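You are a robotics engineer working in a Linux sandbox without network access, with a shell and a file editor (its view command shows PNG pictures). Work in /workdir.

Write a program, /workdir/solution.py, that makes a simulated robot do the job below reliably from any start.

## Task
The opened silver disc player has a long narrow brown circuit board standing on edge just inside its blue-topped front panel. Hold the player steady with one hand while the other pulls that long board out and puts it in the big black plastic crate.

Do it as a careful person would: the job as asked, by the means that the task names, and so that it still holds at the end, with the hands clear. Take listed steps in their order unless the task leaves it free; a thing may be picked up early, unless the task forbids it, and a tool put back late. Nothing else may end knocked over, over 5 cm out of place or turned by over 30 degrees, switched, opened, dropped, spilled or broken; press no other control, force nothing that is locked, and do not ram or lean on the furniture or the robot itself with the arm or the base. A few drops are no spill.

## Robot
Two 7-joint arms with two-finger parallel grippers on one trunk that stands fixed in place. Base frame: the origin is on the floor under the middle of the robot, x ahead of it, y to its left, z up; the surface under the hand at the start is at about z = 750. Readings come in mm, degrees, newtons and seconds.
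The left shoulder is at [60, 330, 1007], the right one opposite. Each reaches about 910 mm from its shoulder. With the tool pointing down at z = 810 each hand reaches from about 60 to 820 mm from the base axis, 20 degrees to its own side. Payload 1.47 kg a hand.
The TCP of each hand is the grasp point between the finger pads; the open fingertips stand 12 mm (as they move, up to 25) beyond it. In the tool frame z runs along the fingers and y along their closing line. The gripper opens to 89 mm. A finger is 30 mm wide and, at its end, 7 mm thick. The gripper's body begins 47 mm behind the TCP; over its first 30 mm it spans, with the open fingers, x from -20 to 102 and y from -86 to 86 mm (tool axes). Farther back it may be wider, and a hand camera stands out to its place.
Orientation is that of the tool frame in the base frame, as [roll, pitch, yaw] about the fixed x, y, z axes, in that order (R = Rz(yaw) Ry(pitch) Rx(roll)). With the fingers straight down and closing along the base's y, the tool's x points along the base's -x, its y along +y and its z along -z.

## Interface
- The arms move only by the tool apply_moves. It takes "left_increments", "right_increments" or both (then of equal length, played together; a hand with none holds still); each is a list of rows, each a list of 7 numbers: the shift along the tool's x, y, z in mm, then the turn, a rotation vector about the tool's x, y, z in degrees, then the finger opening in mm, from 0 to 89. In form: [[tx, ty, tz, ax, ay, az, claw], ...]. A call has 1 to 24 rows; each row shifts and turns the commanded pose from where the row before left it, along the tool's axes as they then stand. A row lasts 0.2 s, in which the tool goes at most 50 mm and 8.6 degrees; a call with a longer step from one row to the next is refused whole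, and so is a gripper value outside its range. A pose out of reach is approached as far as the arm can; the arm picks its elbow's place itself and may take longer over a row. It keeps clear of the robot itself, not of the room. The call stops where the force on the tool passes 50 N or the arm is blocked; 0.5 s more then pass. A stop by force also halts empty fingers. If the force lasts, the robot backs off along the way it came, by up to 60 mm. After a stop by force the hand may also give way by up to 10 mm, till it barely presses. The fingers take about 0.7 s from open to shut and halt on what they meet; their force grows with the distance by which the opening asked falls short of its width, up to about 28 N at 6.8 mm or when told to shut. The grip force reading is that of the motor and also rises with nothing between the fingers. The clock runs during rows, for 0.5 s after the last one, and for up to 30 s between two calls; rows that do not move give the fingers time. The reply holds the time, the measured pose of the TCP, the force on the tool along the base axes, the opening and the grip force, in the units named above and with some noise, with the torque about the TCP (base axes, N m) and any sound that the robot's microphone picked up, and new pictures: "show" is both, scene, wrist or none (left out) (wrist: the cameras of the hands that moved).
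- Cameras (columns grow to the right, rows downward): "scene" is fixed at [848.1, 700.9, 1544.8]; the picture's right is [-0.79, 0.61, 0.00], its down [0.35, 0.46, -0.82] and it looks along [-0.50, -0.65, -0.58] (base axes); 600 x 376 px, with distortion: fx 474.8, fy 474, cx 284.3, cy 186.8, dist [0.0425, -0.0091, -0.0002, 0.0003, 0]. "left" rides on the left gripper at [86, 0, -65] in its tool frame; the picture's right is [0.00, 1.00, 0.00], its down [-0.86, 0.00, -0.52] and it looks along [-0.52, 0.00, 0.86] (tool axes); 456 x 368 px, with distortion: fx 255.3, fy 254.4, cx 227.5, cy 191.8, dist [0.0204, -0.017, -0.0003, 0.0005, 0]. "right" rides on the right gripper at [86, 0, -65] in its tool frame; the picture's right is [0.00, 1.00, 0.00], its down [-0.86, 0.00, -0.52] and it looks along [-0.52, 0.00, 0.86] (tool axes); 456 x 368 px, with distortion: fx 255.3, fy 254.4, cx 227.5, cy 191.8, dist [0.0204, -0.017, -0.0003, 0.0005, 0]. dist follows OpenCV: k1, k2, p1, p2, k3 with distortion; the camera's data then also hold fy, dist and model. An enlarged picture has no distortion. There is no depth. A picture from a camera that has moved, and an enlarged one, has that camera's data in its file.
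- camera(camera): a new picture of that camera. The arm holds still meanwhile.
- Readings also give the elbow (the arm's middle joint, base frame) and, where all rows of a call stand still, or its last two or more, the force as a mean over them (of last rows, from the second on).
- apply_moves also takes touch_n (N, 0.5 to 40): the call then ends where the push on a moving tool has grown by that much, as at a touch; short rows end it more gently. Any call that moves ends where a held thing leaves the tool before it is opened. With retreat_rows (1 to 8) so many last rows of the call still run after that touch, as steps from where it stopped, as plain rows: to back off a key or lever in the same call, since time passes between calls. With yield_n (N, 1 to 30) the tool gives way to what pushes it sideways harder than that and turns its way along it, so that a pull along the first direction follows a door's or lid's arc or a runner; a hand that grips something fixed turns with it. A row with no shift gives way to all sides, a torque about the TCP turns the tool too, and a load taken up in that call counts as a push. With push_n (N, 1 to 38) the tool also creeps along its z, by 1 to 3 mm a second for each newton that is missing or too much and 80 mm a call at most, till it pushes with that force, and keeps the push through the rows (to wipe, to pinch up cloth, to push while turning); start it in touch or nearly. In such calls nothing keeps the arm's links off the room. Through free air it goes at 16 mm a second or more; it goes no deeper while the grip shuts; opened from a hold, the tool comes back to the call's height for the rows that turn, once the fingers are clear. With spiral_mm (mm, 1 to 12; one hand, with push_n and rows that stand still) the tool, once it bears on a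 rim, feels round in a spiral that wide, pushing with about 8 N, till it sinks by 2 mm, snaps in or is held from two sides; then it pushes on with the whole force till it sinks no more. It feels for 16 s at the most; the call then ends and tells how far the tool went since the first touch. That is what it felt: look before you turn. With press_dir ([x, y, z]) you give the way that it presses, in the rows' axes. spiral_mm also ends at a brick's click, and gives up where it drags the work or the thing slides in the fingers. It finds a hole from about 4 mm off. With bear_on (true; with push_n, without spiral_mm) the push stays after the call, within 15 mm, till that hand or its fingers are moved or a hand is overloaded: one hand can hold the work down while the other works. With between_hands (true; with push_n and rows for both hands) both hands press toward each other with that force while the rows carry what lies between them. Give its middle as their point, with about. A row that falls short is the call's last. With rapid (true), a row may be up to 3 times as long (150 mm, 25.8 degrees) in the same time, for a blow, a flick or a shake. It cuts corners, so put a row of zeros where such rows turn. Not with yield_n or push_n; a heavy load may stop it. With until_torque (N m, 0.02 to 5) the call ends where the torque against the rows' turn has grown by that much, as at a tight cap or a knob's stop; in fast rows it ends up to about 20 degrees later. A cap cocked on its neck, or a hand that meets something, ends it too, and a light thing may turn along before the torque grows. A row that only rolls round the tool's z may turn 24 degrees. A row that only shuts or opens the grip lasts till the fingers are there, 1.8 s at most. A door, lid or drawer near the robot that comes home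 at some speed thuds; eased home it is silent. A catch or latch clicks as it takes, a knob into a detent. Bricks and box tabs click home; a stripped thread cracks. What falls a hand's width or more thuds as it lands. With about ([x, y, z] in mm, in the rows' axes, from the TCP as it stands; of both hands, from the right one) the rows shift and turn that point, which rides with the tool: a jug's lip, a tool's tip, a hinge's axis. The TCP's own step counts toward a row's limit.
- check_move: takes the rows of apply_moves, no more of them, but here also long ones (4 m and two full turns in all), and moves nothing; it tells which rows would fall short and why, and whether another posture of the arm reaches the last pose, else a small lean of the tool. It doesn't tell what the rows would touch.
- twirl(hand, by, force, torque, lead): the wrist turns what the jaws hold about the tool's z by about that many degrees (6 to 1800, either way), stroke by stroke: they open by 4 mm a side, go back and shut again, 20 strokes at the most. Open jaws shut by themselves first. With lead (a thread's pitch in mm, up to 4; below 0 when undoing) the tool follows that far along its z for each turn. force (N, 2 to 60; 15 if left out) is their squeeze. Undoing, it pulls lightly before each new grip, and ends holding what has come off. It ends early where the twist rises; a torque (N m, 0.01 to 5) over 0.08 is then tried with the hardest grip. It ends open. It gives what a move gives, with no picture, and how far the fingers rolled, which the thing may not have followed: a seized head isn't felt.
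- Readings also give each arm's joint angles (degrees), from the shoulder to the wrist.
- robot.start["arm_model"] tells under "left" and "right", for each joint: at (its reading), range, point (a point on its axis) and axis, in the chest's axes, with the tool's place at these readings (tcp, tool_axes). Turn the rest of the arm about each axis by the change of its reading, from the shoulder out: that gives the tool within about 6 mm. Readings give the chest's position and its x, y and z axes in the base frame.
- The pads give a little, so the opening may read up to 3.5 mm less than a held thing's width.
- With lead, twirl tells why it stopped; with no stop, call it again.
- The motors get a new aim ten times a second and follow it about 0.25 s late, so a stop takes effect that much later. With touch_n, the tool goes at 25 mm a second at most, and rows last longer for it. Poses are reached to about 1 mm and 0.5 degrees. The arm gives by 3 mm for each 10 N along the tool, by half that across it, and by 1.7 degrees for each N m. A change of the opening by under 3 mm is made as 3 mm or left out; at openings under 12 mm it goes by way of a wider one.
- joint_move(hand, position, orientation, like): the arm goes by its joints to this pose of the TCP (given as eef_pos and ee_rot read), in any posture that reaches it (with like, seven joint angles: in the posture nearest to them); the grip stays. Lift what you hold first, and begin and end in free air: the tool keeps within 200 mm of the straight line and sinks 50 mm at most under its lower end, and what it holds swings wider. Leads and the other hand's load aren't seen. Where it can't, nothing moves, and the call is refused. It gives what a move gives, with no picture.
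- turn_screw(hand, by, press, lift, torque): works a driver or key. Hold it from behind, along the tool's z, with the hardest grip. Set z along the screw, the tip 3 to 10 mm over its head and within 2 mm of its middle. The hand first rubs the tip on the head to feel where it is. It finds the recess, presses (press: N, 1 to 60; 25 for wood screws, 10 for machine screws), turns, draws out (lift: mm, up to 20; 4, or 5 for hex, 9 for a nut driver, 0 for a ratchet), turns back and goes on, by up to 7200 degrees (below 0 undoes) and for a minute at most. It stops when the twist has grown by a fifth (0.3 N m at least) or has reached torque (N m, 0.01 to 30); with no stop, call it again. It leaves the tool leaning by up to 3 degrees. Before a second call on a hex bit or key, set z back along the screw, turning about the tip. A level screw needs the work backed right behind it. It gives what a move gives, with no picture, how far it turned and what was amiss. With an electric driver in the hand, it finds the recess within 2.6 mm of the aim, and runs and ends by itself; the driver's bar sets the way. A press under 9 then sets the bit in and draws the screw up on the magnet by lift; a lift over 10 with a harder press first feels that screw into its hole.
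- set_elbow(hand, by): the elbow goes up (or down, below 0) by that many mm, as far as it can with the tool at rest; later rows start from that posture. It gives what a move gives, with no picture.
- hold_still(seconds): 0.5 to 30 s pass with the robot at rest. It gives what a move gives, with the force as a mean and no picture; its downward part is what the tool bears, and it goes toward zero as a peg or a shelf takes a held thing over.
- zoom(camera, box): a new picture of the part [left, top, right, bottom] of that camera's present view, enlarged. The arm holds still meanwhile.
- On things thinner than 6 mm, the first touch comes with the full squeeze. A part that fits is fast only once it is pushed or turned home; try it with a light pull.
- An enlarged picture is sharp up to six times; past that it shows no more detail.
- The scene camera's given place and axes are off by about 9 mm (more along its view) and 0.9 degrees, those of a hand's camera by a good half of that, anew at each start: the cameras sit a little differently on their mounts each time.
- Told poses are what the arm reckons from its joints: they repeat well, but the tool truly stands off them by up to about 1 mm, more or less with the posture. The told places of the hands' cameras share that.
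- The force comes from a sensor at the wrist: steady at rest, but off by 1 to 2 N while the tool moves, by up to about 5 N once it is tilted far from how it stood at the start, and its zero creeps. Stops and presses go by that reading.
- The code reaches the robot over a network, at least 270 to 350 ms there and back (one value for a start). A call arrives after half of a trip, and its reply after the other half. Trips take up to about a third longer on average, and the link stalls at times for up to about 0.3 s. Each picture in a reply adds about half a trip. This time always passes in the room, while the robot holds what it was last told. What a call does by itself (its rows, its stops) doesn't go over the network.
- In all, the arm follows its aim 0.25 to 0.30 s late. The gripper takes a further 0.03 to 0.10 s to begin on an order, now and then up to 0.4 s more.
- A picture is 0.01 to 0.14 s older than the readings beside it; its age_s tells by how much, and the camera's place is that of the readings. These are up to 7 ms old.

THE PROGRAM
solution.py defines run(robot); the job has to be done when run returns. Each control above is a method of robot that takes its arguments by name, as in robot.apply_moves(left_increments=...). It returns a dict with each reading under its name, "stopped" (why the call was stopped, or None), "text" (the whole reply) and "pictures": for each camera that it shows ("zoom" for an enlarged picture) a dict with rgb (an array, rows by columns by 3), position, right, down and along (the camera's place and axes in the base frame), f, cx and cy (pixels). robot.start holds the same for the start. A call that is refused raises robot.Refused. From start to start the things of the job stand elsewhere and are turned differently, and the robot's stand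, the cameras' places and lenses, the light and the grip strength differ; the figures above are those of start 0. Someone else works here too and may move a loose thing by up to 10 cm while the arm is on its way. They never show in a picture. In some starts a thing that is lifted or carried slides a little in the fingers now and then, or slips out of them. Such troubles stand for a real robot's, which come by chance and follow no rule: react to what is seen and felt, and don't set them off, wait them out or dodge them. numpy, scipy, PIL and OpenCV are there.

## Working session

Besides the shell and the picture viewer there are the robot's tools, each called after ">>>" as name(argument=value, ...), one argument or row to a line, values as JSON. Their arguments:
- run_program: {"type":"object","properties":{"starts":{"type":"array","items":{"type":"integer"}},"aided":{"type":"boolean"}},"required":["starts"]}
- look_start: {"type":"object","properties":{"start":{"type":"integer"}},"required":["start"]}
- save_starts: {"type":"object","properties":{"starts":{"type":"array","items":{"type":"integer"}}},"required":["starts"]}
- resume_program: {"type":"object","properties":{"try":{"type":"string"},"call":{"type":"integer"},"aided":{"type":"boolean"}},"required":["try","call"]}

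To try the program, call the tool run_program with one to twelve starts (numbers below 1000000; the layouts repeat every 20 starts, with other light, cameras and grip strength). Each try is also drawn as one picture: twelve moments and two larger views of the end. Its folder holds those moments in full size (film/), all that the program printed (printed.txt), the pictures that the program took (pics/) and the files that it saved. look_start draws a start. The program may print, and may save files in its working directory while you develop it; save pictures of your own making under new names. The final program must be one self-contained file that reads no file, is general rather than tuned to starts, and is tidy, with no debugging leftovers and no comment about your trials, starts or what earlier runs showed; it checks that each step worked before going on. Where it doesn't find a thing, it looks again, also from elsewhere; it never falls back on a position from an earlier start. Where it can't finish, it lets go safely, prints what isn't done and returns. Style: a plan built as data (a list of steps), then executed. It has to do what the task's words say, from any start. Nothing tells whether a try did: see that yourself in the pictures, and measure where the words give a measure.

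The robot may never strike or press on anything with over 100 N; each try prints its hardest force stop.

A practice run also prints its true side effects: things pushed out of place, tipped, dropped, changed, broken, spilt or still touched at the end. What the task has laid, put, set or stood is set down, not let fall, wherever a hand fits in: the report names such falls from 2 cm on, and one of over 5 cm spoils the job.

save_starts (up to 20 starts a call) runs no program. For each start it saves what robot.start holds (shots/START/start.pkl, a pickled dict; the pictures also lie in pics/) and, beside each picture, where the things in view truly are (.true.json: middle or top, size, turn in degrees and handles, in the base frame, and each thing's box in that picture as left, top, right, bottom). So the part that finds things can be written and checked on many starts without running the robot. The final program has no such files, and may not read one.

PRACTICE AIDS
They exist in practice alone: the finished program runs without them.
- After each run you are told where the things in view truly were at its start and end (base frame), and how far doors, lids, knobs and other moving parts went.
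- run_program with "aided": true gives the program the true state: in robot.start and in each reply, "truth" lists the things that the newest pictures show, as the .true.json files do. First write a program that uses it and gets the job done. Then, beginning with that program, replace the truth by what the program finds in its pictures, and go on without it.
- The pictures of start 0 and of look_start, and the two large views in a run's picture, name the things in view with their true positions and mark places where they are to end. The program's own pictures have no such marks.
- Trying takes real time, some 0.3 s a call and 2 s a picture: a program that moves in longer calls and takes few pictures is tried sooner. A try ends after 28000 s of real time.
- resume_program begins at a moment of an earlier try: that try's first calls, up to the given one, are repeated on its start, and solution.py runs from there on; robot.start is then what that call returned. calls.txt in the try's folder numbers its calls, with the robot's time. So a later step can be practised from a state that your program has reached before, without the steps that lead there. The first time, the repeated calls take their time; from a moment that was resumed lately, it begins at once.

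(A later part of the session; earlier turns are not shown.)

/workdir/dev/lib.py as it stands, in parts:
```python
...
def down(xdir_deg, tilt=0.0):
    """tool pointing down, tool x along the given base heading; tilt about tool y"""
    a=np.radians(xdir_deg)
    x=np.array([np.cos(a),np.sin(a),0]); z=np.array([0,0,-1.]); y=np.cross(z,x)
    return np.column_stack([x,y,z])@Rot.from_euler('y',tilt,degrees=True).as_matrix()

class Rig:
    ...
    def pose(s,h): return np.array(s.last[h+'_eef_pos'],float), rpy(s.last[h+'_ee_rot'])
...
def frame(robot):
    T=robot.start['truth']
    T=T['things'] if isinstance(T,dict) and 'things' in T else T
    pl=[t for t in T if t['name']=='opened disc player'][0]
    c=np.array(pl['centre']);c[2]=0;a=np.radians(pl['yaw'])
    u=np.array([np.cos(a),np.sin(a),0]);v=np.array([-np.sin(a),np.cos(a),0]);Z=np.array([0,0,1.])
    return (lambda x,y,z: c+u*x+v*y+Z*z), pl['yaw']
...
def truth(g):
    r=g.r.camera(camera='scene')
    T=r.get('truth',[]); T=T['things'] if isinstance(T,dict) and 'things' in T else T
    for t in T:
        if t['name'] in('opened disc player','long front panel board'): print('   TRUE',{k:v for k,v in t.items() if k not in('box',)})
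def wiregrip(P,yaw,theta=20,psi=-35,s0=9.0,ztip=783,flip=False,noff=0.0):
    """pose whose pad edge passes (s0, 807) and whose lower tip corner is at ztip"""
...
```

View /workdir/dev/m2.png

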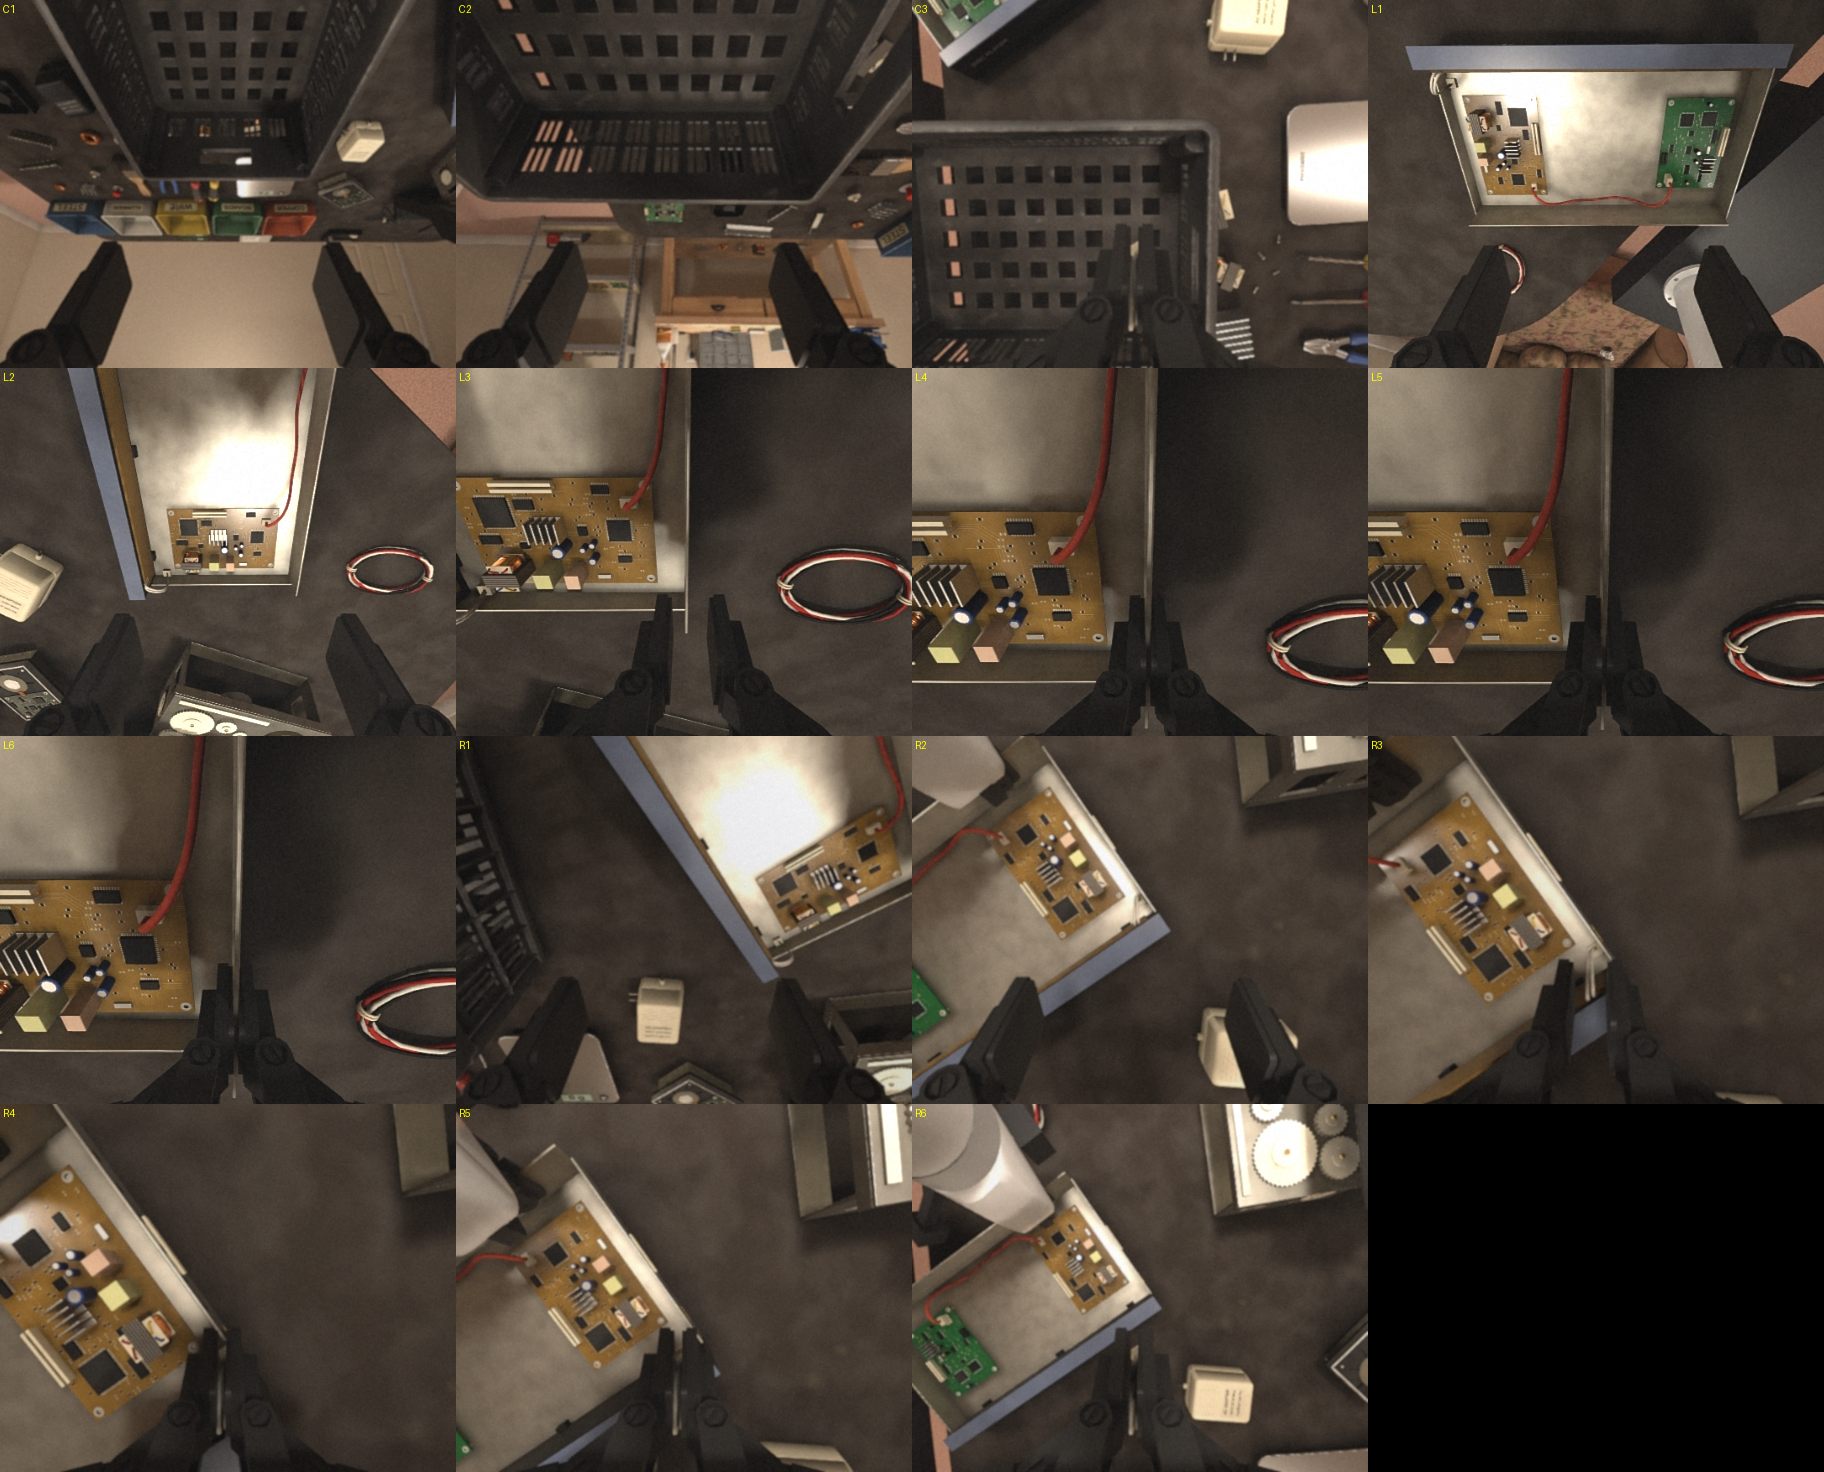

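View /workdir/dev/m.png

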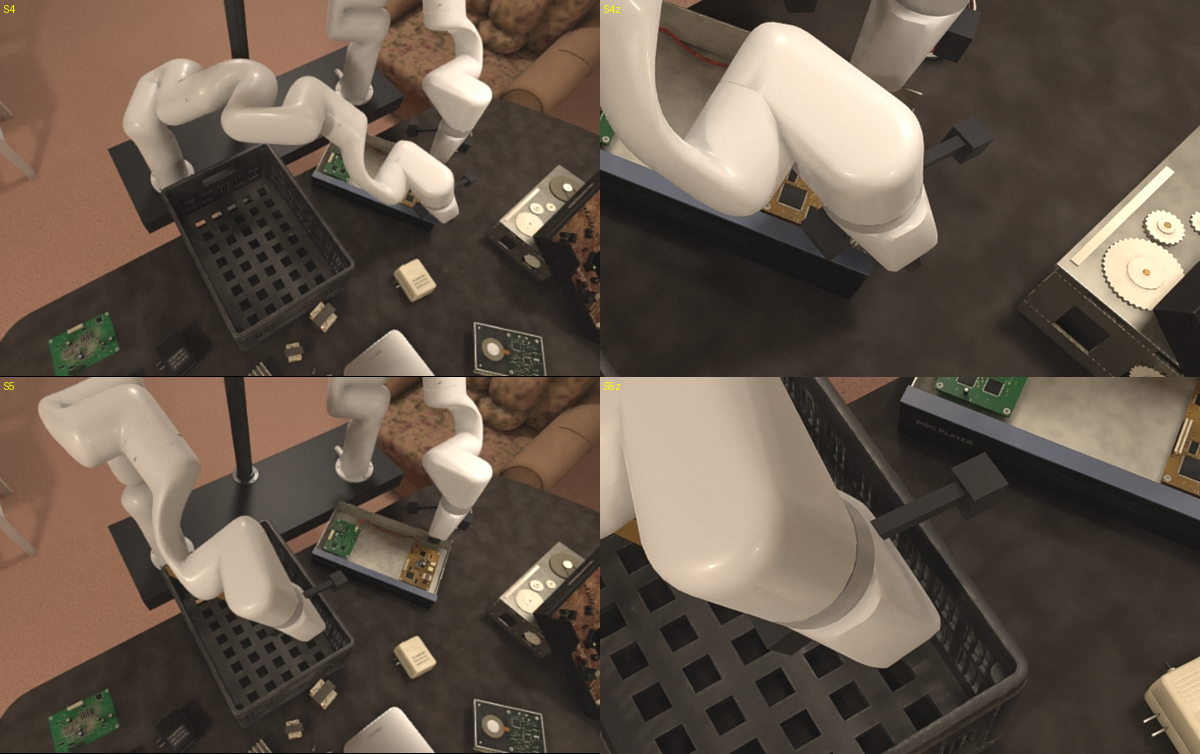

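```bash
cd /workdir; cat > dev/place.py <<'E'
import numpy as np, itertools
from scipy.spatial.transform import Rotation as Rot
exec(open('dev/lib.py').read())
P=lambda x,y,z:np.array([x,y,z],float)
def box(x,y,z,n=4): return np.array(list(itertools.product(np.linspace(*x,2),np.linspace(*y,2),np.linspace(*z,n))))
hand=np.vstack([box((-38,38),(-55,55),(-150,-60),8),box((-20,20),(-65,65),(-75,-25)),box((-70,-38),(-22,22),(-125,-75)),box((70,104),(-16,16),(-82,-48)),box((-15,15),(-28,28),(-25,25)),
  [[46*np.cos(a),46*np.sin(a),z] for a in np.radians(range(0,360,30)) for z in range(-290,-149,10)]])
board=np.vstack([box((-88,-86),(-164,156),(762,800),2),box((-75,-65),(-171,-162),(753,759),2)])
for th,zt in((25,783),(40,786),(50,789)):
  p,R=wiregrip(P,0,theta=th,s0=10,ztip=zt)
  H=p+hand@R.T
  for roll in(0,10,20,30):
    best=[]
    for yaw in range(-45,46,3):
      Q=Rot.from_euler('z',90+yaw,degrees=True).as_matrix()@Rot.from_euler('y',-roll,degrees=True).as_matrix()
      B=board@Q.T;h=H@Q.T;dz=754-B[:,2].min();h[:,2]+=dz
      A=np.vstack([B,h[h[:,2]<935]])
      ext=A.max(0)-A.min(0); cl=(np.array([372,272])-ext[:2])/2
      best.append((round(cl.min()),yaw,np.round(cl),np.round((p@Q.T)[:2]-(A.max(0)+A.min(0))[:2]/2),round(h[:,2].min())))
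    print(th,roll,max(best,key=lambda b:b[0]))
E
python3 dev/place.py
```

```text
25 0 (14, 27, array([14., 15.]), array([107.,  45.]), 784)
25 10 (14, 30, array([14., 16.]), array([102.,  59.]), 782)
25 20 (12, 33, array([12., 18.]), array([96., 72.]), 779)
25 30 (5, 39, array([5., 7.]), array([75., 93.]), 775)
40 0 (19, 30, array([19., 21.]), array([102.,  65.]), 787)
40 10 (18, 33, array([18., 18.]), array([98., 84.]), 786)
40 20 (-1, -6, array([ 1., -1.]), array([137.,  97.]), 783)
40 30 (-15, -6, array([  2., -15.]), array([137., 107.]), 774)
50 0 (18, 30, array([19., 18.]), array([103.,  87.]), 790)
50 10 (5, -9, array([5., 6.]), array([139.,  88.]), 789)
50 20 (-8, -6, array([ 3., -8.]), array([139., 105.]), 778)
50 30 (-17, -3, array([  2., -17.]), array([137., 116.]), 760)
```

```bash
cd /workdir; cat > dev/e8.py <<'E'
import io,contextlib,json
def run(robot):
    g=Rig(robot); P,yaw=frame(robot)
    T=robot.start['truth']; T=T['things'] if isinstance(T,dict) else T
    cr=np.array([t for t in T if t['name']=='plastic crate'][0]['centre'])
    log=open('log.txt','w'); seen={}
    def note(r,tag):
        T=r.get('truth',[]); T=T['things'] if isinstance(T,dict) else T
        for t in T:
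            k=t['name']; c=np.array(t['centre'])
            if k in seen and np.linalg.norm(c-seen[k])>8 and 'panel board' not in k: print('MOVED',tag,k,seen[k],c,t.get('yaw'))
            seen[k]=c
        return T
    note(robot.start,'start')
    def shot(h,n):
        r=robot.camera(camera=h); p=r['pictures'][h]; p['tcp']=g.pose(h); p['truth']=note(r,n); p['width']=r.get(h+'_gripper_width')
        pickle.dump(p,open(n+'.pkl','wb'))
    def go(h,p,R,**kw):
        with contextlib.redirect_stdout(log): l=g.go(h,p,R,**kw)
        if l['stopped']: print('stop',h,np.round(g.pose(h)[0]-p,1),l['stopped'][:90],l[h+'_force'])
        for x in l['text'].split('\n'):
            if 'heard' in x and 'pop' not in x: print(x)
    def grip(h,c):
        with contextlib.redirect_stdout(log): g.grip(h,c)
    pickle.dump(robot.start['pictures'],open('start.pkl','wb'))
    go('right',[cr[0]+40,cr[1],1150],down(180,31)); shot('right','C1')
    go('right',[cr[0]+60,cr[1]-40,1100],down(180))
    go('left',P(-20,0,1000),down(yaw+180)); shot('left','L1')
    go('left',P(20,-60,980),down(yaw+90)); shot('left','L2')
    RL=down(yaw+90)
    go('left',P(101,-125,860),RL,claw=18); shot('left','L3')
    go('left',P(101,-125,797),RL,touch_n=4); grip('left',0)
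    g.last=robot.apply_moves(left_increments=[[0,0,1.5,0,0,0,0]]*2)
    go('right',P(-120,-20,1050),down(180),claw=89)
    go('right',P(-100,-40,940),down(180)); shot('right','R1')
    p,R=wiregrip(P,yaw,theta=25,s0=10)
    go('right',p-R[:,2]*130,R); shot('right','R2')
    go('right',p-R[:,2]*50,R); shot('right','R3')
    go('right',p-R[:,2]*35,R,claw=16)
    go('right',p,R,touch_n=4); grip('right',0)
    go('right',p+[0,0,15],R,step=1.5)
    go('right',p+[0,0,80],R,step=10); shot('right','R5')
    go('right',p+[0,-30,215],R,step=20); shot('right','R6')
    roll=Rot.from_rotvec((P(0,1,0)-P(0,0,0))*-12,degrees=True).as_matrix()
    Q=Rot.from_euler('z',-4,degrees=True).as_matrix()@roll
    R2=Q@R
    q=np.array([cr[0]+135,cr[1]+70,p[2]+215])
    go('right',q,R2,step=20); shot('right','C3'); print('w',g.last['right_gripper_width'])
    cr=seen['plastic crate']
    q=np.array([cr[0]+135,cr[1]+70,p[2]+215]); go('right',q,R2,step=20)
    q[2]=p[2]+125; go('right',q,R2,touch_n=3); shot('right','C4')
    q=np.array([cr[0]+98,cr[1]+56,p[2]+100]); go('right',q,R2,touch_n=3)
    q[2]=p[2]-20; go('right',q,R2,touch_n=2.5); shot('right','C5'); print('w',g.last['right_gripper_width'],g.pose('right')[0]-cr)
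    grip('right',24)
    q=g.pose('right')[0]; go('right',q-R2[:,2]*40,R2,touch_n=4); go('right',q-R2[:,2]*40+[0,0,150],R2,step=20)
    go('right',[cr[0]+40,cr[1],1100],down(180,31),claw=89); shot('right','C6')
    grip('left',18); go('left',P(101,-125,950),RL,step=20)
    truth(g)
E
cat dev/lib.py dev/e8.py > solution.py
```

```text
(no output)
```

>>> run_program(
  starts=[10,11,12,13,14,15,16,17],
  aided=true,
)

```text
start 10: the program ran to its end; ended at 84 s after 43 calls; force stops 0; side effects: none; picture: runs/009_start10/film.png
truly, at the start (base frame, mm): opened disc player middle [384.0, 238.0, 778.0], turned 124.0 degrees; long front panel board middle [433.0, 180.0, 781.0], turned 124.0 degrees; plastic crate middle [400.0, -182.0, 835.0], turned -180.0 degrees; white loom plug middle [277.0, 227.0, 770.0], turned 124.0 degrees; red wiring loom middle [334.0, 299.0, 772.0]; green logic board middle [281.0, 176.0, 766.0], turned 124.0 degrees
truly, at the end (base frame, mm): opened disc player middle [385.0, 238.0, 778.0], turned 124.0 degrees; long front panel board middle [373.0, -221.0, 775.0], turned 134.0 degrees; plastic crate middle [400.0, -182.0, 835.0], turned -180.0 degrees; power supply board middle [475.0, 311.0, 772.0], turned 124.0 degrees; red wiring loom middle [336.0, 299.0, 772.0]; tied cable bundle middle [390.0, 530.0, 756.0], turned 115.0 degrees; green logic board middle [282.0, 176.0, 766.0], turned 124.0 degrees; video tape mechanism middle [733.0, 502.0, 807.0], turned 99.0 degrees; medium transformer middle [630.0, -130.0, 774.0], turned 105.0 degrees; adapter cover middle [672.0, 116.0, 787.0], turned 85.0 degrees; small transformer middle [660.0, -230.0, 767.0], turned 70.0 degrees; wall adapter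 middle [665.0, 109.0, 761.0], turned 85.0 degrees; adapter cover middle [530.0, -460.0, 787.0], turned 102.0 degrees; video recorder chassis middle [863.0, 522.0, 874.0], turned 99.0 degrees
MOVED L1 adapter cover [672. 116. 787.] [ 530. -460.  787.] 102.0
MOVED L1 wall adapter [665. 109. 761.] [ 525. -469.  761.] 102.0
MOVED L2 adapter cover [ 530. -460.  787.] [672. 116. 787.] 85.0
MOVED L2 wall adapter [ 525. -469.  761.] [665. 109. 761.] 85.0
MOVED L2 adapter cover [672. 116. 787.] [ 530. -460.  787.] 102.0
MOVED L2 wall adapter [665. 109. 761.] [ 525. -469.  761.] 102.0
MOVED L3 adapter cover [ 530. -460.  787.] [672. 116. 787.] 85.0
MOVED L3 wall adapter [ 525. -469.  761.] [665. 109. 761.] 85.0
MOVED L3 adapter cover [672. 116. 787.] [ 530. -460.  787.] 102.0
MOVED L3 wall adapter [665. 109. 761.] [ 525. -469.  761.] 102.0
MOVED R1 adapter cover [ 530. -460.  787.] [672. 116. 787.] 85.0
MOVED R1 wall adapter [ 525. -469.  761.] [665. 109. 761.] 85.0
MOVED C3 case screw [ 716. -210.  753.] [ 742. -184.  753.] 165.0
MOVED C3 case screw [ 742. -184.  753.] [ 710. -265.  753.] -20.0
MOVED C3 case screw [ 710. -265.  753.] [ 741. -238.  753.] 110.0
w 4.3
MOVED C4 case screw [ 741. -238.  753.] [ 716. -210.  753.] -140.0
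MOVED C4 case screw [ 716. -210.  753.] [ 742. -184.  753.] 165.0
MOVED C4 case screw [ 742. -184.  753.] [ 710. -265.  753.] -20.0
MOVED C4 case screw [ 710. -265.  753.] [ 741. -238.  753.] 110.0
stop right [ 1.   0.1 29.3] stopped in row 4 (right hand): the force on the tool changed by as much as was asked; the  [-0.1, 0.0, 0.6]
MOVED C5 adapter cover [672. 116. 787.] [ 530. -460.  787.] 102.0
MOVED C5 wall adapter [665. 109. 761.] [ 525. -469.  761.] 102.0
w 4.8 [ 99.   56.1 -13.7]
MOVED C6 adapter cover [ 530. -460.  787.] [672. 116. 787.] 85.0
MOVED C6 wall adapter [ 525. -469.  761.] [665. 109. 761.] 85.0
MOVED C6 adapter cover [672. 116. 787.] [ 530. -460.  787.] 102.0
   TRUE {'name': 'opened disc player', 'centre': [385.0, 238.0, 778.0], 'size': [217.0, 350.0, 56.0], 'yaw': 124.0, 'tilt': 0, 'foot_top_z': [750.0, 806.0]}
   TRUE {'name': 'long front panel board', 'centre': [373.0, -221.0, 775.0], 'size': [25.0, 327.0, 56.0], 'yaw': 134.0, 'tilt': 90, 'foot_top_z': [762.0, 787.0]}

start 11: the program ran to its end; ended at 83 s after 43 calls; force stops 0; side effects: none; picture: runs/009_start11/film.png
truly, at the start (base frame, mm): opened disc player middle [384.0, 188.0, 778.0], turned 124.0 degrees; long front panel board middle [433.0, 130.0, 781.0], turned 124.0 degrees; plastic crate middle [400.0, -232.0, 835.0], turned -180.0 degrees; red wiring loom middle [334.0, 249.0, 772.0]; white loom plug middle [277.0, 177.0, 770.0], turned 124.0 degrees
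truly, at the end (base frame, mm): opened disc player middle [385.0, 188.0, 778.0], turned 124.0 degrees; long front panel board middle [368.0, -266.0, 774.0], turned 98.0 degrees; plastic crate middle [400.0, -232.0, 835.0], turned -180.0 degrees; power supply board middle [475.0, 260.0, 772.0], turned 124.0 degrees; red wiring loom middle [336.0, 249.0, 772.0]; tied cable bundle middle [390.0, 480.0, 756.0], turned 115.0 degrees; white loom plug middle [279.0, 177.0, 770.0], turned 124.0 degrees; green logic board middle [282.0, 126.0, 766.0], turned 124.0 degrees; video tape mechanism middle [733.0, 452.0, 807.0], turned 99.0 degrees; medium transformer middle [630.0, -180.0, 774.0], turned 105.0 degrees; adapter cover middle [672.0, 66.0, 787.0], turned 85.0 degrees; small transformer middle [660.0, -280.0, 767.0], turned 70.0 degrees; wall adapter middle [665.0, 59.0, 761.0], turned 85.0 degrees; adapter cover middle [530.0, -510.0, 787.0], turned 102.0 degrees; video recorder chassis middle [863.0, 472.0, 874.0], turned 99.0 degrees
MOVED L1 adapter cover [672.  66. 787.] [ 530. -510.  787.] 102.0
MOVED L1 wall adapter [665.  59. 761.] [ 526. -519.  761.] 102.0
MOVED L2 adapter cover [ 530. -510.  787.] [672.  66. 787.] 85.0
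MOVED L2 wall adapter [ 526. -519.  761.] [665.  59. 761.] 85.0
MOVED L2 adapter cover [672.  66. 787.] [ 530. -510.  787.] 102.0
MOVED L2 wall adapter [665.  59. 761.] [ 526. -519.  761.] 102.0
MOVED L3 adapter cover [ 530. -510.  787.] [672.  66. 787.] 85.0
MOVED L3 wall adapter [ 526. -519.  761.] [665.  59. 761.] 85.0
MOVED L3 adapter cover [672.  66. 787.] [ 530. -510.  787.] 102.0
MOVED L3 wall adapter [665.  59. 761.] [ 526. -519.  761.] 102.0
MOVED R1 adapter cover [ 530. -510.  787.] [672.  66. 787.] 85.0
MOVED R1 wall adapter [ 526. -519.  761.] [665.  59. 761.] 85.0
MOVED C3 case screw [ 716. -260.  753.] [ 742. -234.  753.] 165.0
MOVED C3 case screw [ 742. -234.  753.] [ 710. -315.  753.] -20.0
MOVED C3 case screw [ 710. -315.  753.] [ 741. -288.  753.] 110.0
w 4.3
MOVED C4 case screw [ 741. -288.  753.] [ 716. -260.  753.] -140.0
MOVED C4 case screw [ 716. -260.  753.] [ 742. -234.  753.] 165.0
MOVED C4 case screw [ 742. -234.  753.] [ 710. -315.  753.] -20.0
MOVED C4 case screw [ 710. -315.  753.] [ 741. -288.  753.] 110.0
stop right [ 0.2  1.4 29.3] stopped in row 4 (right hand): the force on the tool changed by as much as was asked; the  [-0.2, 0.1, 0.3]
MOVED C5 adapter cover [672.  66. 787.] [ 530. -510.  787.] 102.0
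MOVED C5 wall adapter [665.  59. 761.] [ 526. -519.  761.] 102.0
w 4.3 [ 98.2  57.4 -13.7]
MOVED C6 adapter cover [ 530. -510.  787.] [672.  66. 787.] 85.0
MOVED C6 wall adapter [ 526. -519.  761.] [665.  59. 761.] 85.0
MOVED C6 adapter cover [672.  66. 787.] [ 530. -510.  787.] 102.0
   TRUE {'name': 'opened disc player', 'centre': [385.0, 188.0, 778.0], 'size': [217.0, 350.0, 56.0], 'yaw': 124.0, 'tilt': 0, 'foot_top_z': [750.0, 806.0]}
   TRUE {'name': 'long front panel board', 'centre': [368.0, -266.0, 774.0], 'size': [25.0, 327.0, 56.0], 'yaw': 98.0, 'tilt': 90, 'foot_top_z': [762.0, 787.0]}

start 12: the program ran to its end; ended at 83 s after 43 calls; force stops 0; side effects: none; picture: runs/009_start12/film.png
truly, at the start (base frame, mm): opened disc player middle [384.0, 238.0, 778.0], turned 124.0 degrees; long front panel board middle [433.0, 180.0, 781.0], turned 124.0 degrees; plastic crate middle [400.0, -182.0, 835.0], turned -180.0 degrees; white loom plug middle [277.0, 227.0, 770.0], turned 124.0 degrees; green logic board middle [281.0, 176.0, 766.0], turned 124.0 degrees; red wiring loom middle [334.0, 299.0, 772.0]; power supply board middle [474.0, 310.0, 772.0], turned 124.0 degrees
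truly, at the end (base frame, mm): opened disc player middle [385.0, 238.0, 778.0], turned 124.0 degrees; long front panel board middle [370.0, -220.0, 774.0], turned 41.0 degrees; plastic crate middle [400.0, -182.0, 835.0], turned -180.0 degrees; power supply board middle [475.0, 310.0, 772.0], turned 124.0 degrees; red wiring loom middle [336.0, 299.0, 772.0]; tied cable bundle middle [390.0, 530.0, 756.0], turned 115.0 degrees; green logic board middle [282.0, 176.0, 766.0], turned 124.0 degrees; video tape mechanism middle [733.0, 502.0, 807.0], turned 99.0 degrees; medium transformer middle [630.0, -130.0, 774.0], turned 105.0 degrees; adapter cover middle [672.0, 116.0, 787.0], turned 85.0 degrees; small transformer middle [660.0, -230.0, 767.0], turned 70.0 degrees; wall adapter middle [665.0, 109.0, 761.0], turned 85.0 degrees; adapter cover middle [530.0, -460.0, 787.0], turned 102.0 degrees; medium heat sink middle [670.0, -330.0, 765.0], turned 100.0 degrees
MOVED L1 adapter cover [672. 116. 787.] [ 530. -460.  787.] 102.0
MOVED L1 wall adapter [665. 109. 761.] [ 525. -469.  761.] 102.0
MOVED L2 adapter cover [ 530. -460.  787.] [672. 116. 787.] 85.0
MOVED L2 wall adapter [ 525. -469.  761.] [665. 109. 761.] 85.0
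MOVED L2 adapter cover [672. 116. 787.] [ 530. -460.  787.] 102.0
MOVED L2 wall adapter [665. 109. 761.] [ 525. -469.  761.] 102.0
MOVED L3 adapter cover [ 530. -460.  787.] [672. 116. 787.] 85.0
MOVED L3 wall adapter [ 525. -469.  761.] [665. 109. 761.] 85.0
MOVED L3 adapter cover [672. 116. 787.] [ 530. -460.  787.] 102.0
MOVED L3 wall adapter [665. 109. 761.] [ 525. -469.  761.] 102.0
MOVED R1 adapter cover [ 530. -460.  787.] [672. 116. 787.] 85.0
MOVED R1 wall adapter [ 525. -469.  761.] [665. 109. 761.] 85.0
MOVED C3 case screw [ 716. -210.  753.] [ 742. -184.  753.] 165.0
MOVED C3 case screw [ 742. -184.  753.] [ 710. -265.  753.] -20.0
w 4.3
MOVED C4 case screw [ 710. -265.  753.] [ 716. -210.  753.] -140.0
MOVED C4 case screw [ 716. -210.  753.] [ 742. -184.  753.] 165.0
MOVED C4 case screw [ 742. -184.  753.] [ 710. -265.  753.] -20.0
stop right [ 0.8 -0.8 29.9] stopped in row 4 (right hand): the force on the tool changed by as much as was asked; the  [0.1, -0.5, -0.4]
MOVED C5 adapter cover [672. 116. 787.] [ 530. -460.  787.] 102.0
MOVED C5 wall adapter [665. 109. 761.] [ 525. -469.  761.] 102.0
w 4.3 [ 98.8  55.2 -13.1]
MOVED C6 adapter cover [ 530. -460.  787.] [672. 116. 787.] 85.0
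MOVED C6 wall adapter [ 525. -469.  761.] [665. 109. 761.] 85.0
MOVED C6 adapter cover [672. 116. 787.] [ 530. -460.  787.] 102.0
   TRUE {'name': 'opened disc player', 'centre': [385.0, 238.0, 778.0], 'size': [217.0, 350.0, 56.0], 'yaw': 124.0, 'tilt': 0, 'foot_top_z': [750.0, 806.0]}
   TRUE {'name': 'long front panel board', 'centre': [370.0, -220.0, 774.0], 'size': [25.0, 327.0, 56.0], 'yaw': 41.0, 'tilt': 90, 'foot_top_z': [762.0, 787.0]}

start 13: the program ran to its end; ended at 80 s after 43 calls; force stops 0; side effects: none; picture: runs/009_start13/film.png
truly, at the start (base frame, mm): opened disc player middle [384.0, 188.0, 778.0], turned 124.0 degrees; long front panel board middle [433.0, 130.0, 781.0], turned 124.0 degrees; plastic crate middle [400.0, -233.0, 835.0], turned 180.0 degrees; red wiring loom middle [334.0, 249.0, 772.0]; white loom plug middle [278.0, 177.0, 770.0], turned 124.0 degrees; green logic board middle [281.0, 126.0, 766.0], turned 124.0 degrees; power supply board middle [474.0, 260.0, 772.0], turned 124.0 degrees
truly, at the end (base frame, mm): opened disc player middle [385.0, 188.0, 778.0], turned 124.0 degrees; long front panel board middle [369.0, -269.0, 775.0], turned 135.0 degrees; plastic crate middle [400.0, -233.0, 835.0], turned -180.0 degrees; power supply board middle [475.0, 260.0, 772.0], turned 124.0 degrees; red wiring loom middle [336.0, 248.0, 772.0]; tied cable bundle middle [390.0, 480.0, 756.0], turned 115.0 degrees; green logic board middle [282.0, 126.0, 766.0], turned 124.0 degrees; video tape mechanism middle [733.0, 452.0, 807.0], turned 99.0 degrees; medium transformer middle [630.0, -180.0, 774.0], turned 105.0 degrees; adapter cover middle [672.0, 66.0, 787.0], turned 85.0 degrees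; small transformer middle [660.0, -280.0, 767.0], turned 70.0 degrees; wall adapter middle [665.0, 59.0, 761.0], turned 85.0 degrees; adapter cover middle [530.0, -510.0, 787.0], turned 102.0 degrees; video recorder chassis middle [863.0, 472.0, 874.0], turned 99.0 degrees
MOVED L1 adapter cover [672.  66. 787.] [ 530. -510.  787.] 102.0
MOVED L1 wall adapter [665.  59. 761.] [ 525. -519.  761.] 102.0
MOVED L2 adapter cover [ 530. -510.  787.] [672.  66. 787.] 85.0
MOVED L2 wall adapter [ 525. -519.  761.] [665.  59. 761.] 85.0
MOVED L2 adapter cover [672.  66. 787.] [ 530. -510.  787.] 102.0
MOVED L2 wall adapter [665.  59. 761.] [ 525. -519.  761.] 102.0
MOVED L3 adapter cover [ 530. -510.  787.] [672.  66. 787.] 85.0
MOVED L3 wall adapter [ 525. -519.  761.] [665.  59. 761.] 85.0
MOVED L3 adapter cover [672.  66. 787.] [ 530. -510.  787.] 102.0
MOVED L3 wall adapter [665.  59. 761.] [ 525. -519.  761.] 102.0
MOVED R1 adapter cover [ 530. -510.  787.] [672.  66. 787.] 85.0
MOVED R1 wall adapter [ 525. -519.  761.] [665.  59. 761.] 85.0
MOVED C3 case screw [ 716. -261.  753.] [ 742. -234.  753.] 165.0
MOVED C3 case screw [ 742. -234.  753.] [ 710. -315.  753.] -20.0
MOVED C3 case screw [ 710. -315.  753.] [ 740. -288.  753.] 110.0
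w 4.4
MOVED C4 case screw [ 740. -288.  753.] [ 716. -261.  753.] -140.0
MOVED C4 case screw [ 716. -261.  753.] [ 742. -234.  753.] 165.0
MOVED C4 case screw [ 742. -234.  753.] [ 710. -315.  753.] -20.0
MOVED C4 case screw [ 710. -315.  753.] [ 740. -288.  753.] 110.0
stop right [ 0.2 -0.5 30.4] stopped in row 4 (right hand): the force on the tool changed by as much as was asked; the  [-0.3, -0.3, 1.1]
MOVED C5 adapter cover [672.  66. 787.] [ 530. -510.  787.] 102.0
MOVED C5 wall adapter [665.  59. 761.] [ 525. -519.  761.] 102.0
w 4.4 [ 98.2  55.5 -12.6]
MOVED C6 adapter cover [ 530. -510.  787.] [672.  66. 787.] 85.0
MOVED C6 wall adapter [ 525. -519.  761.] [665.  59. 761.] 85.0
MOVED C6 adapter cover [672.  66. 787.] [ 530. -510.  787.] 102.0
   TRUE {'name': 'opened disc player', 'centre': [385.0, 188.0, 778.0], 'size': [217.0, 350.0, 56.0], 'yaw': 124.0, 'tilt': 0, 'foot_top_z': [750.0, 806.0]}
   TRUE {'name': 'long front panel board', 'centre': [369.0, -269.0, 775.0], 'size': [25.0, 327.0, 56.0], 'yaw': 135.0, 'tilt': 90, 'foot_top_z': [762.0, 787.0]}

start 14: the program ran to its end; ended at 71 s after 43 calls; force stops 0; side effects: front board was dropped, not set down; long front panel board was let fall 24 cm into its place; picture: runs/009_start14/film.png
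truly, at the start (base frame, mm): opened disc player middle [384.0, 238.0, 778.0], turned 124.0 degrees; long front panel board middle [433.0, 180.0, 781.0], turned 124.0 degrees; plastic crate middle [400.0, -183.0, 835.0], turned 180.0 degrees; white loom plug middle [278.0, 227.0, 770.0], turned 124.0 degrees; green logic board middle [281.0, 176.0, 766.0], turned 124.0 degrees; red wiring loom middle [334.0, 299.0, 772.0]; power supply board middle [474.0, 310.0, 772.0], turned 124.0 degrees
truly, at the end (base frame, mm): opened disc player middle [385.0, 239.0, 778.0], turned 124.0 degrees; long front panel board middle [457.0, 94.0, 763.0], turned 95.0 degrees; plastic crate middle [400.0, -183.0, 835.0], turned 180.0 degrees; power supply board middle [475.0, 311.0, 772.0], turned 124.0 degrees; red wiring loom middle [335.0, 299.0, 772.0]; tied cable bundle middle [390.0, 530.0, 756.0], turned 115.0 degrees; white loom plug middle [279.0, 228.0, 770.0], turned 124.0 degrees; green logic board middle [282.0, 177.0, 766.0], turned 124.0 degrees; video tape mechanism middle [733.0, 502.0, 807.0], turned 99.0 degrees; medium transformer middle [630.0, -130.0, 774.0], turned 105.0 degrees; adapter cover middle [672.0, 116.0, 787.0], turned 85.0 degrees; small transformer middle [660.0, -230.0, 767.0], turned 70.0 degrees; wall adapter middle [665.0, 109.0, 761.0], turned 85.0 degrees; adapter cover middle [530.0, -460.0, 787.0], turned 102.0 degrees; medium heat sink middle [670.0, -330.0, 765.0], turned 100.0 degrees
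MOVED L1 adapter cover [672. 116. 787.] [ 530. -460.  787.] 102.0
MOVED L2 adapter cover [ 530. -460.  787.] [672. 116. 787.] 85.0
MOVED L2 wall adapter [ 525. -469.  761.] [665. 109. 761.] 85.0
MOVED L2 adapter cover [672. 116. 787.] [ 530. -460.  787.] 102.0
MOVED L2 wall adapter [665. 109. 761.] [ 525. -469.  761.] 102.0
MOVED L3 adapter cover [ 530. -460.  787.] [672. 116. 787.] 85.0
MOVED L3 adapter cover [672. 116. 787.] [ 530. -460.  787.] 102.0
MOVED R1 adapter cover [ 530. -460.  787.] [672. 116. 787.] 85.0
MOVED R1 wall adapter [ 525. -469.  761.] [665. 109. 761.] 85.0
w 4.8
w 4.8 [159.5 395.  192.3]
MOVED C6 adapter cover [672. 116. 787.] [ 530. -460.  787.] 102.0
   TRUE {'name': 'opened disc player', 'centre': [385.0, 239.0, 778.0], 'size': [217.0, 350.0, 56.0], 'yaw': 124.0, 'tilt': 0, 'foot_top_z': [750.0, 806.0]}
   TRUE {'name': 'long front panel board', 'centre': [457.0, 94.0, 763.0], 'size': [25.0, 327.0, 56.0], 'yaw': 95.0, 'tilt': 90, 'foot_top_z': [750.0, 775.0]}

start 15: the program ran to its end; ended at 88 s after 43 calls; force stops 0; side effects: long front panel board was let fall 4 cm into its place; picture: runs/009_start15/film.png
truly, at the start (base frame, mm): opened disc player middle [384.0, 238.0, 778.0], turned 124.0 degrees; long front panel board middle [433.0, 180.0, 781.0], turned 124.0 degrees; plastic crate middle [400.0, -183.0, 835.0], turned 180.0 degrees; white loom plug middle [278.0, 227.0, 770.0], turned 124.0 degrees; red wiring loom middle [334.0, 299.0, 772.0]; green logic board middle [281.0, 176.0, 766.0], turned 124.0 degrees
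truly, at the end (base frame, mm): opened disc player middle [385.0, 239.0, 778.0], turned 124.0 degrees; long front panel board middle [431.0, 194.0, 781.0], turned 131.0 degrees; plastic crate middle [400.0, -183.0, 835.0], turned 180.0 degrees; power supply board middle [475.0, 311.0, 772.0], turned 124.0 degrees; red wiring loom middle [336.0, 299.0, 772.0]; tied cable bundle middle [390.0, 530.0, 756.0], turned 115.0 degrees; green logic board middle [282.0, 177.0, 766.0], turned 124.0 degrees; video tape mechanism middle [733.0, 502.0, 807.0], turned 99.0 degrees; medium transformer middle [630.0, -130.0, 774.0], turned 105.0 degrees; adapter cover middle [672.0, 116.0, 787.0], turned 85.0 degrees; small transformer middle [660.0, -230.0, 767.0], turned 70.0 degrees; wall adapter middle [665.0, 109.0, 761.0], turned 85.0 degrees; adapter cover middle [530.0, -460.0, 787.0], turned 102.0 degrees; medium heat sink middle [670.0, -330.0, 765.0], turned 100.0 degrees; video recorder chassis middle [863.0, 522.0, 874.0], turned 99.0 degrees
MOVED L1 adapter cover [672. 116. 787.] [ 530. -460.  787.] 102.0
MOVED L1 wall adapter [665. 109. 761.] [ 525. -469.  761.] 102.0
MOVED L2 adapter cover [ 530. -460.  787.] [672. 116. 787.] 85.0
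MOVED L2 wall adapter [ 525. -469.  761.] [665. 109. 761.] 85.0
MOVED L2 adapter cover [672. 116. 787.] [ 530. -460.  787.] 102.0
MOVED L2 wall adapter [665. 109. 761.] [ 525. -469.  761.] 102.0
MOVED L3 adapter cover [ 530. -460.  787.] [672. 116. 787.] 85.0
MOVED L3 wall adapter [ 525. -469.  761.] [665. 109. 761.] 85.0
MOVED L3 adapter cover [672. 116. 787.] [ 530. -460.  787.] 102.0
MOVED L3 wall adapter [665. 109. 761.] [ 525. -469.  761.] 102.0
MOVED R1 adapter cover [ 530. -460.  787.] [672. 116. 787.] 85.0
MOVED R1 wall adapter [ 525. -469.  761.] [665. 109. 761.] 85.0
stop right [  0.4  -1.3 -10.1] stopped in row 6 (right hand): the held thing left the tool; the commanded pose is now the [0.1, -0.3, 0.0]
MOVED C3 case screw [ 716. -211.  753.] [ 742. -184.  753.] 165.0
MOVED C3 case screw [ 742. -184.  753.] [ 710. -265.  753.] -20.0
MOVED C3 case screw [ 710. -265.  753.] [ 740. -238.  753.] 110.0
w 0.0
MOVED C4 case screw [ 740. -238.  753.] [ 716. -211.  753.] -140.0
MOVED C4 case screw [ 716. -211.  753.] [ 742. -184.  753.] 165.0
MOVED C4 case screw [ 742. -184.  753.] [ 710. -265.  753.] -20.0
MOVED C4 case screw [ 710. -265.  753.] [ 740. -238.  753.] 110.0
MOVED C5 adapter cover [672. 116. 787.] [ 530. -460.  787.] 102.0
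MOVED C5 wall adapter [665. 109. 761.] [ 525. -469.  761.] 102.0
w 0.0 [ 97.8  56.  -43.4]
MOVED C6 adapter cover [ 530. -460.  787.] [672. 116. 787.] 85.0
MOVED C6 wall adapter [ 525. -469.  761.] [665. 109. 761.] 85.0
MOVED C6 adapter cover [672. 116. 787.] [ 530. -460.  787.] 102.0
   TRUE {'name': 'opened disc player', 'centre': [385.0, 239.0, 778.0], 'size': [217.0, 350.0, 56.0], 'yaw': 124.0, 'tilt': 0, 'foot_top_z': [750.0, 806.0]}
   TRUE {'name': 'long front panel board', 'centre': [431.0, 194.0, 781.0], 'size': [25.0, 327.0, 56.0], 'yaw': 131.0, 'tilt': 64, 'foot_top_z': [749.0, 812.0]}

start 16: the program ran to its end; ended at 80 s after 43 calls; force stops 0; side effects: none; picture: runs/009_start16/film.png
truly, at the start (base frame, mm): opened disc player middle [384.0, 238.0, 778.0], turned 124.0 degrees; long front panel board middle [433.0, 180.0, 781.0], turned 124.0 degrees; plastic crate middle [400.0, -182.0, 835.0], turned -180.0 degrees; white loom plug middle [277.0, 227.0, 770.0], turned 124.0 degrees; red wiring loom middle [334.0, 299.0, 772.0]; green logic board middle [281.0, 176.0, 766.0], turned 124.0 degrees; power supply board middle [474.0, 310.0, 772.0], turned 124.0 degrees
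truly, at the end (base frame, mm): opened disc player middle [384.0, 238.0, 778.0], turned 124.0 degrees; long front panel board middle [368.0, -217.0, 774.0], turned 97.0 degrees; plastic crate middle [400.0, -182.0, 835.0], turned -180.0 degrees; power supply board middle [474.0, 310.0, 772.0], turned 124.0 degrees; red wiring loom middle [335.0, 299.0, 772.0]; tied cable bundle middle [390.0, 530.0, 756.0], turned 115.0 degrees; green logic board middle [281.0, 176.0, 766.0], turned 124.0 degrees; video tape mechanism middle [733.0, 502.0, 807.0], turned 99.0 degrees; medium transformer middle [630.0, -130.0, 774.0], turned 105.0 degrees; adapter cover middle [672.0, 116.0, 787.0], turned 85.0 degrees; small transformer middle [660.0, -230.0, 767.0], turned 70.0 degrees; wall adapter middle [665.0, 109.0, 761.0], turned 85.0 degrees; adapter cover middle [530.0, -460.0, 787.0], turned 102.0 degrees; medium heat sink middle [670.0, -330.0, 765.0], turned 100.0 degrees; video recorder chassis middle [863.0, 522.0, 874.0], turned 99.0 degrees
MOVED L1 adapter cover [672. 116. 787.] [ 530. -460.  787.] 102.0
MOVED L1 wall adapter [665. 109. 761.] [ 525. -469.  761.] 102.0
MOVED L2 adapter cover [ 530. -460.  787.] [672. 116. 787.] 85.0
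MOVED L2 wall adapter [ 525. -469.  761.] [665. 109. 761.] 85.0
MOVED L2 adapter cover [672. 116. 787.] [ 530. -460.  787.] 102.0
MOVED L2 wall adapter [665. 109. 761.] [ 525. -469.  761.] 102.0
MOVED L3 adapter cover [ 530. -460.  787.] [672. 116. 787.] 85.0
MOVED L3 wall adapter [ 525. -469.  761.] [665. 109. 761.] 85.0
MOVED L3 adapter cover [672. 116. 787.] [ 530. -460.  787.] 102.0
MOVED L3 wall adapter [665. 109. 761.] [ 525. -469.  761.] 102.0
MOVED R1 adapter cover [ 530. -460.  787.] [672. 116. 787.] 85.0
MOVED R1 wall adapter [ 525. -469.  761.] [665. 109. 761.] 85.0
MOVED C3 case screw [ 716. -210.  753.] [ 742. -184.  753.] 165.0
MOVED C3 case screw [ 742. -184.  753.] [ 710. -265.  753.] -20.0
MOVED C3 case screw [ 710. -265.  753.] [ 741. -238.  753.] 110.0
w 4.3
MOVED C4 case screw [ 741. -238.  753.] [ 716. -210.  753.] -140.0
MOVED C4 case screw [ 716. -210.  753.] [ 742. -184.  753.] 165.0
MOVED C4 case screw [ 742. -184.  753.] [ 710. -265.  753.] -20.0
MOVED C4 case screw [ 710. -265.  753.] [ 741. -238.  753.] 110.0
stop right [ 0.8  0.8 29. ] stopped in row 3 (right hand): the force on the tool changed by as much as was asked; the  [0.1, -0.2, 0.9]
MOVED C5 adapter cover [672. 116. 787.] [ 530. -460.  787.] 102.0
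MOVED C5 wall adapter [665. 109. 761.] [ 525. -469.  761.] 102.0
w 4.3 [ 98.8  56.8 -14. ]
MOVED C6 adapter cover [ 530. -460.  787.] [672. 116. 787.] 85.0
MOVED C6 wall adapter [ 525. -469.  761.] [665. 109. 761.] 85.0
MOVED C6 adapter cover [672. 116. 787.] [ 530. -460.  787.] 102.0
   TRUE {'name': 'opened disc player', 'centre': [384.0, 238.0, 778.0], 'size': [217.0, 350.0, 56.0], 'yaw': 124.0, 'tilt': 0, 'foot_top_z': [750.0, 806.0]}
   TRUE {'name': 'long front panel board', 'centre': [368.0, -217.0, 774.0], 'size': [25.0, 327.0, 56.0], 'yaw': 97.0, 'tilt': 90, 'foot_top_z': [762.0, 787.0]}

start 17: the program ran to its end; ended at 84 s after 43 calls; force stops 0; side effects: none; picture: runs/009_start17/film.png
truly, at the start (base frame, mm): opened disc player middle [384.0, 238.0, 778.0], turned 124.0 degrees; long front panel board middle [433.0, 180.0, 781.0], turned 124.0 degrees; plastic crate middle [400.0, -182.0, 835.0], turned -180.0 degrees; white loom plug middle [277.0, 227.0, 770.0], turned 124.0 degrees; red wiring loom middle [334.0, 299.0, 772.0]; green logic board middle [281.0, 176.0, 766.0], turned 124.0 degrees; power supply board middle [474.0, 310.0, 772.0], turned 124.0 degrees
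truly, at the end (base frame, mm): opened disc player middle [384.0, 238.0, 778.0], turned 124.0 degrees; long front panel board middle [408.0, -215.0, 775.0], turned 131.0 degrees; plastic crate middle [400.0, -182.0, 835.0], turned -180.0 degrees; power supply board middle [474.0, 310.0, 772.0], turned 124.0 degrees; red wiring loom middle [334.0, 299.0, 772.0]; tied cable bundle middle [390.0, 530.0, 756.0], turned 115.0 degrees; white loom plug middle [278.0, 227.0, 770.0], turned 124.0 degrees; green logic board middle [281.0, 176.0, 766.0], turned 124.0 degrees; video tape mechanism middle [733.0, 502.0, 807.0], turned 99.0 degrees; medium transformer middle [630.0, -130.0, 774.0], turned 105.0 degrees; adapter cover middle [672.0, 116.0, 787.0], turned 85.0 degrees; small transformer middle [660.0, -230.0, 767.0], turned 70.0 degrees; wall adapter middle [665.0, 109.0, 761.0], turned 85.0 degrees; adapter cover middle [530.0, -460.0, 787.0], turned 102.0 degrees
MOVED L1 adapter cover [672. 116. 787.] [ 530. -460.  787.] 102.0
MOVED L1 wall adapter [665. 109. 761.] [ 525. -469.  761.] 102.0
MOVED L2 adapter cover [ 530. -460.  787.] [672. 116. 787.] 85.0
MOVED L2 wall adapter [ 525. -469.  761.] [665. 109. 761.] 85.0
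MOVED L2 adapter cover [672. 116. 787.] [ 530. -460.  787.] 102.0
MOVED L2 wall adapter [665. 109. 761.] [ 525. -469.  761.] 102.0
MOVED L3 adapter cover [ 530. -460.  787.] [672. 116. 787.] 85.0
MOVED L3 wall adapter [ 525. -469.  761.] [665. 109. 761.] 85.0
MOVED L3 adapter cover [672. 116. 787.] [ 530. -460.  787.] 102.0
MOVED L3 wall adapter [665. 109. 761.] [ 525. -469.  761.] 102.0
MOVED R1 adapter cover [ 530. -460.  787.] [672. 116. 787.] 85.0
MOVED R1 wall adapter [ 525. -469.  761.] [665. 109. 761.] 85.0
MOVED C3 case screw [ 716. -210.  753.] [ 742. -184.  753.] 165.0
MOVED C3 case screw [ 742. -184.  753.] [ 710. -265.  753.] -20.0
MOVED C3 case screw [ 710. -265.  753.] [ 741. -238.  753.] 110.0
w 4.5
stop right [-0.2 -0.5 -0.2] stopped in row 3 (right hand): the held thing left the tool; the commanded pose is now the [0.5, -0.1, 0.2]
heard: thud
MOVED C4 case screw [ 741. -238.  753.] [ 716. -210.  753.] -140.0
MOVED C4 case screw [ 716. -210.  753.] [ 710. -265.  753.] -20.0
MOVED C5 adapter cover [672. 116. 787.] [ 530. -460.  787.] 102.0
w 0.0 [ 97.4  56.4 -43.3]
MOVED C6 adapter cover [ 530. -460.  787.] [672. 116. 787.] 85.0
MOVED C6 adapter cover [672. 116. 787.] [ 530. -460.  787.] 102.0
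   TRUE {'name': 'opened disc player', 'centre': [384.0, 238.0, 778.0], 'size': [217.0, 350.0, 56.0], 'yaw': 124.0, 'tilt': 0, 'foot_top_z': [750.0, 806.0]}
   TRUE {'name': 'long front panel board', 'centre': [408.0, -215.0, 775.0], 'size': [25.0, 327.0, 56.0], 'yaw': 131.0, 'tilt': 90, 'foot_top_z': [762.0, 787.0]}
```

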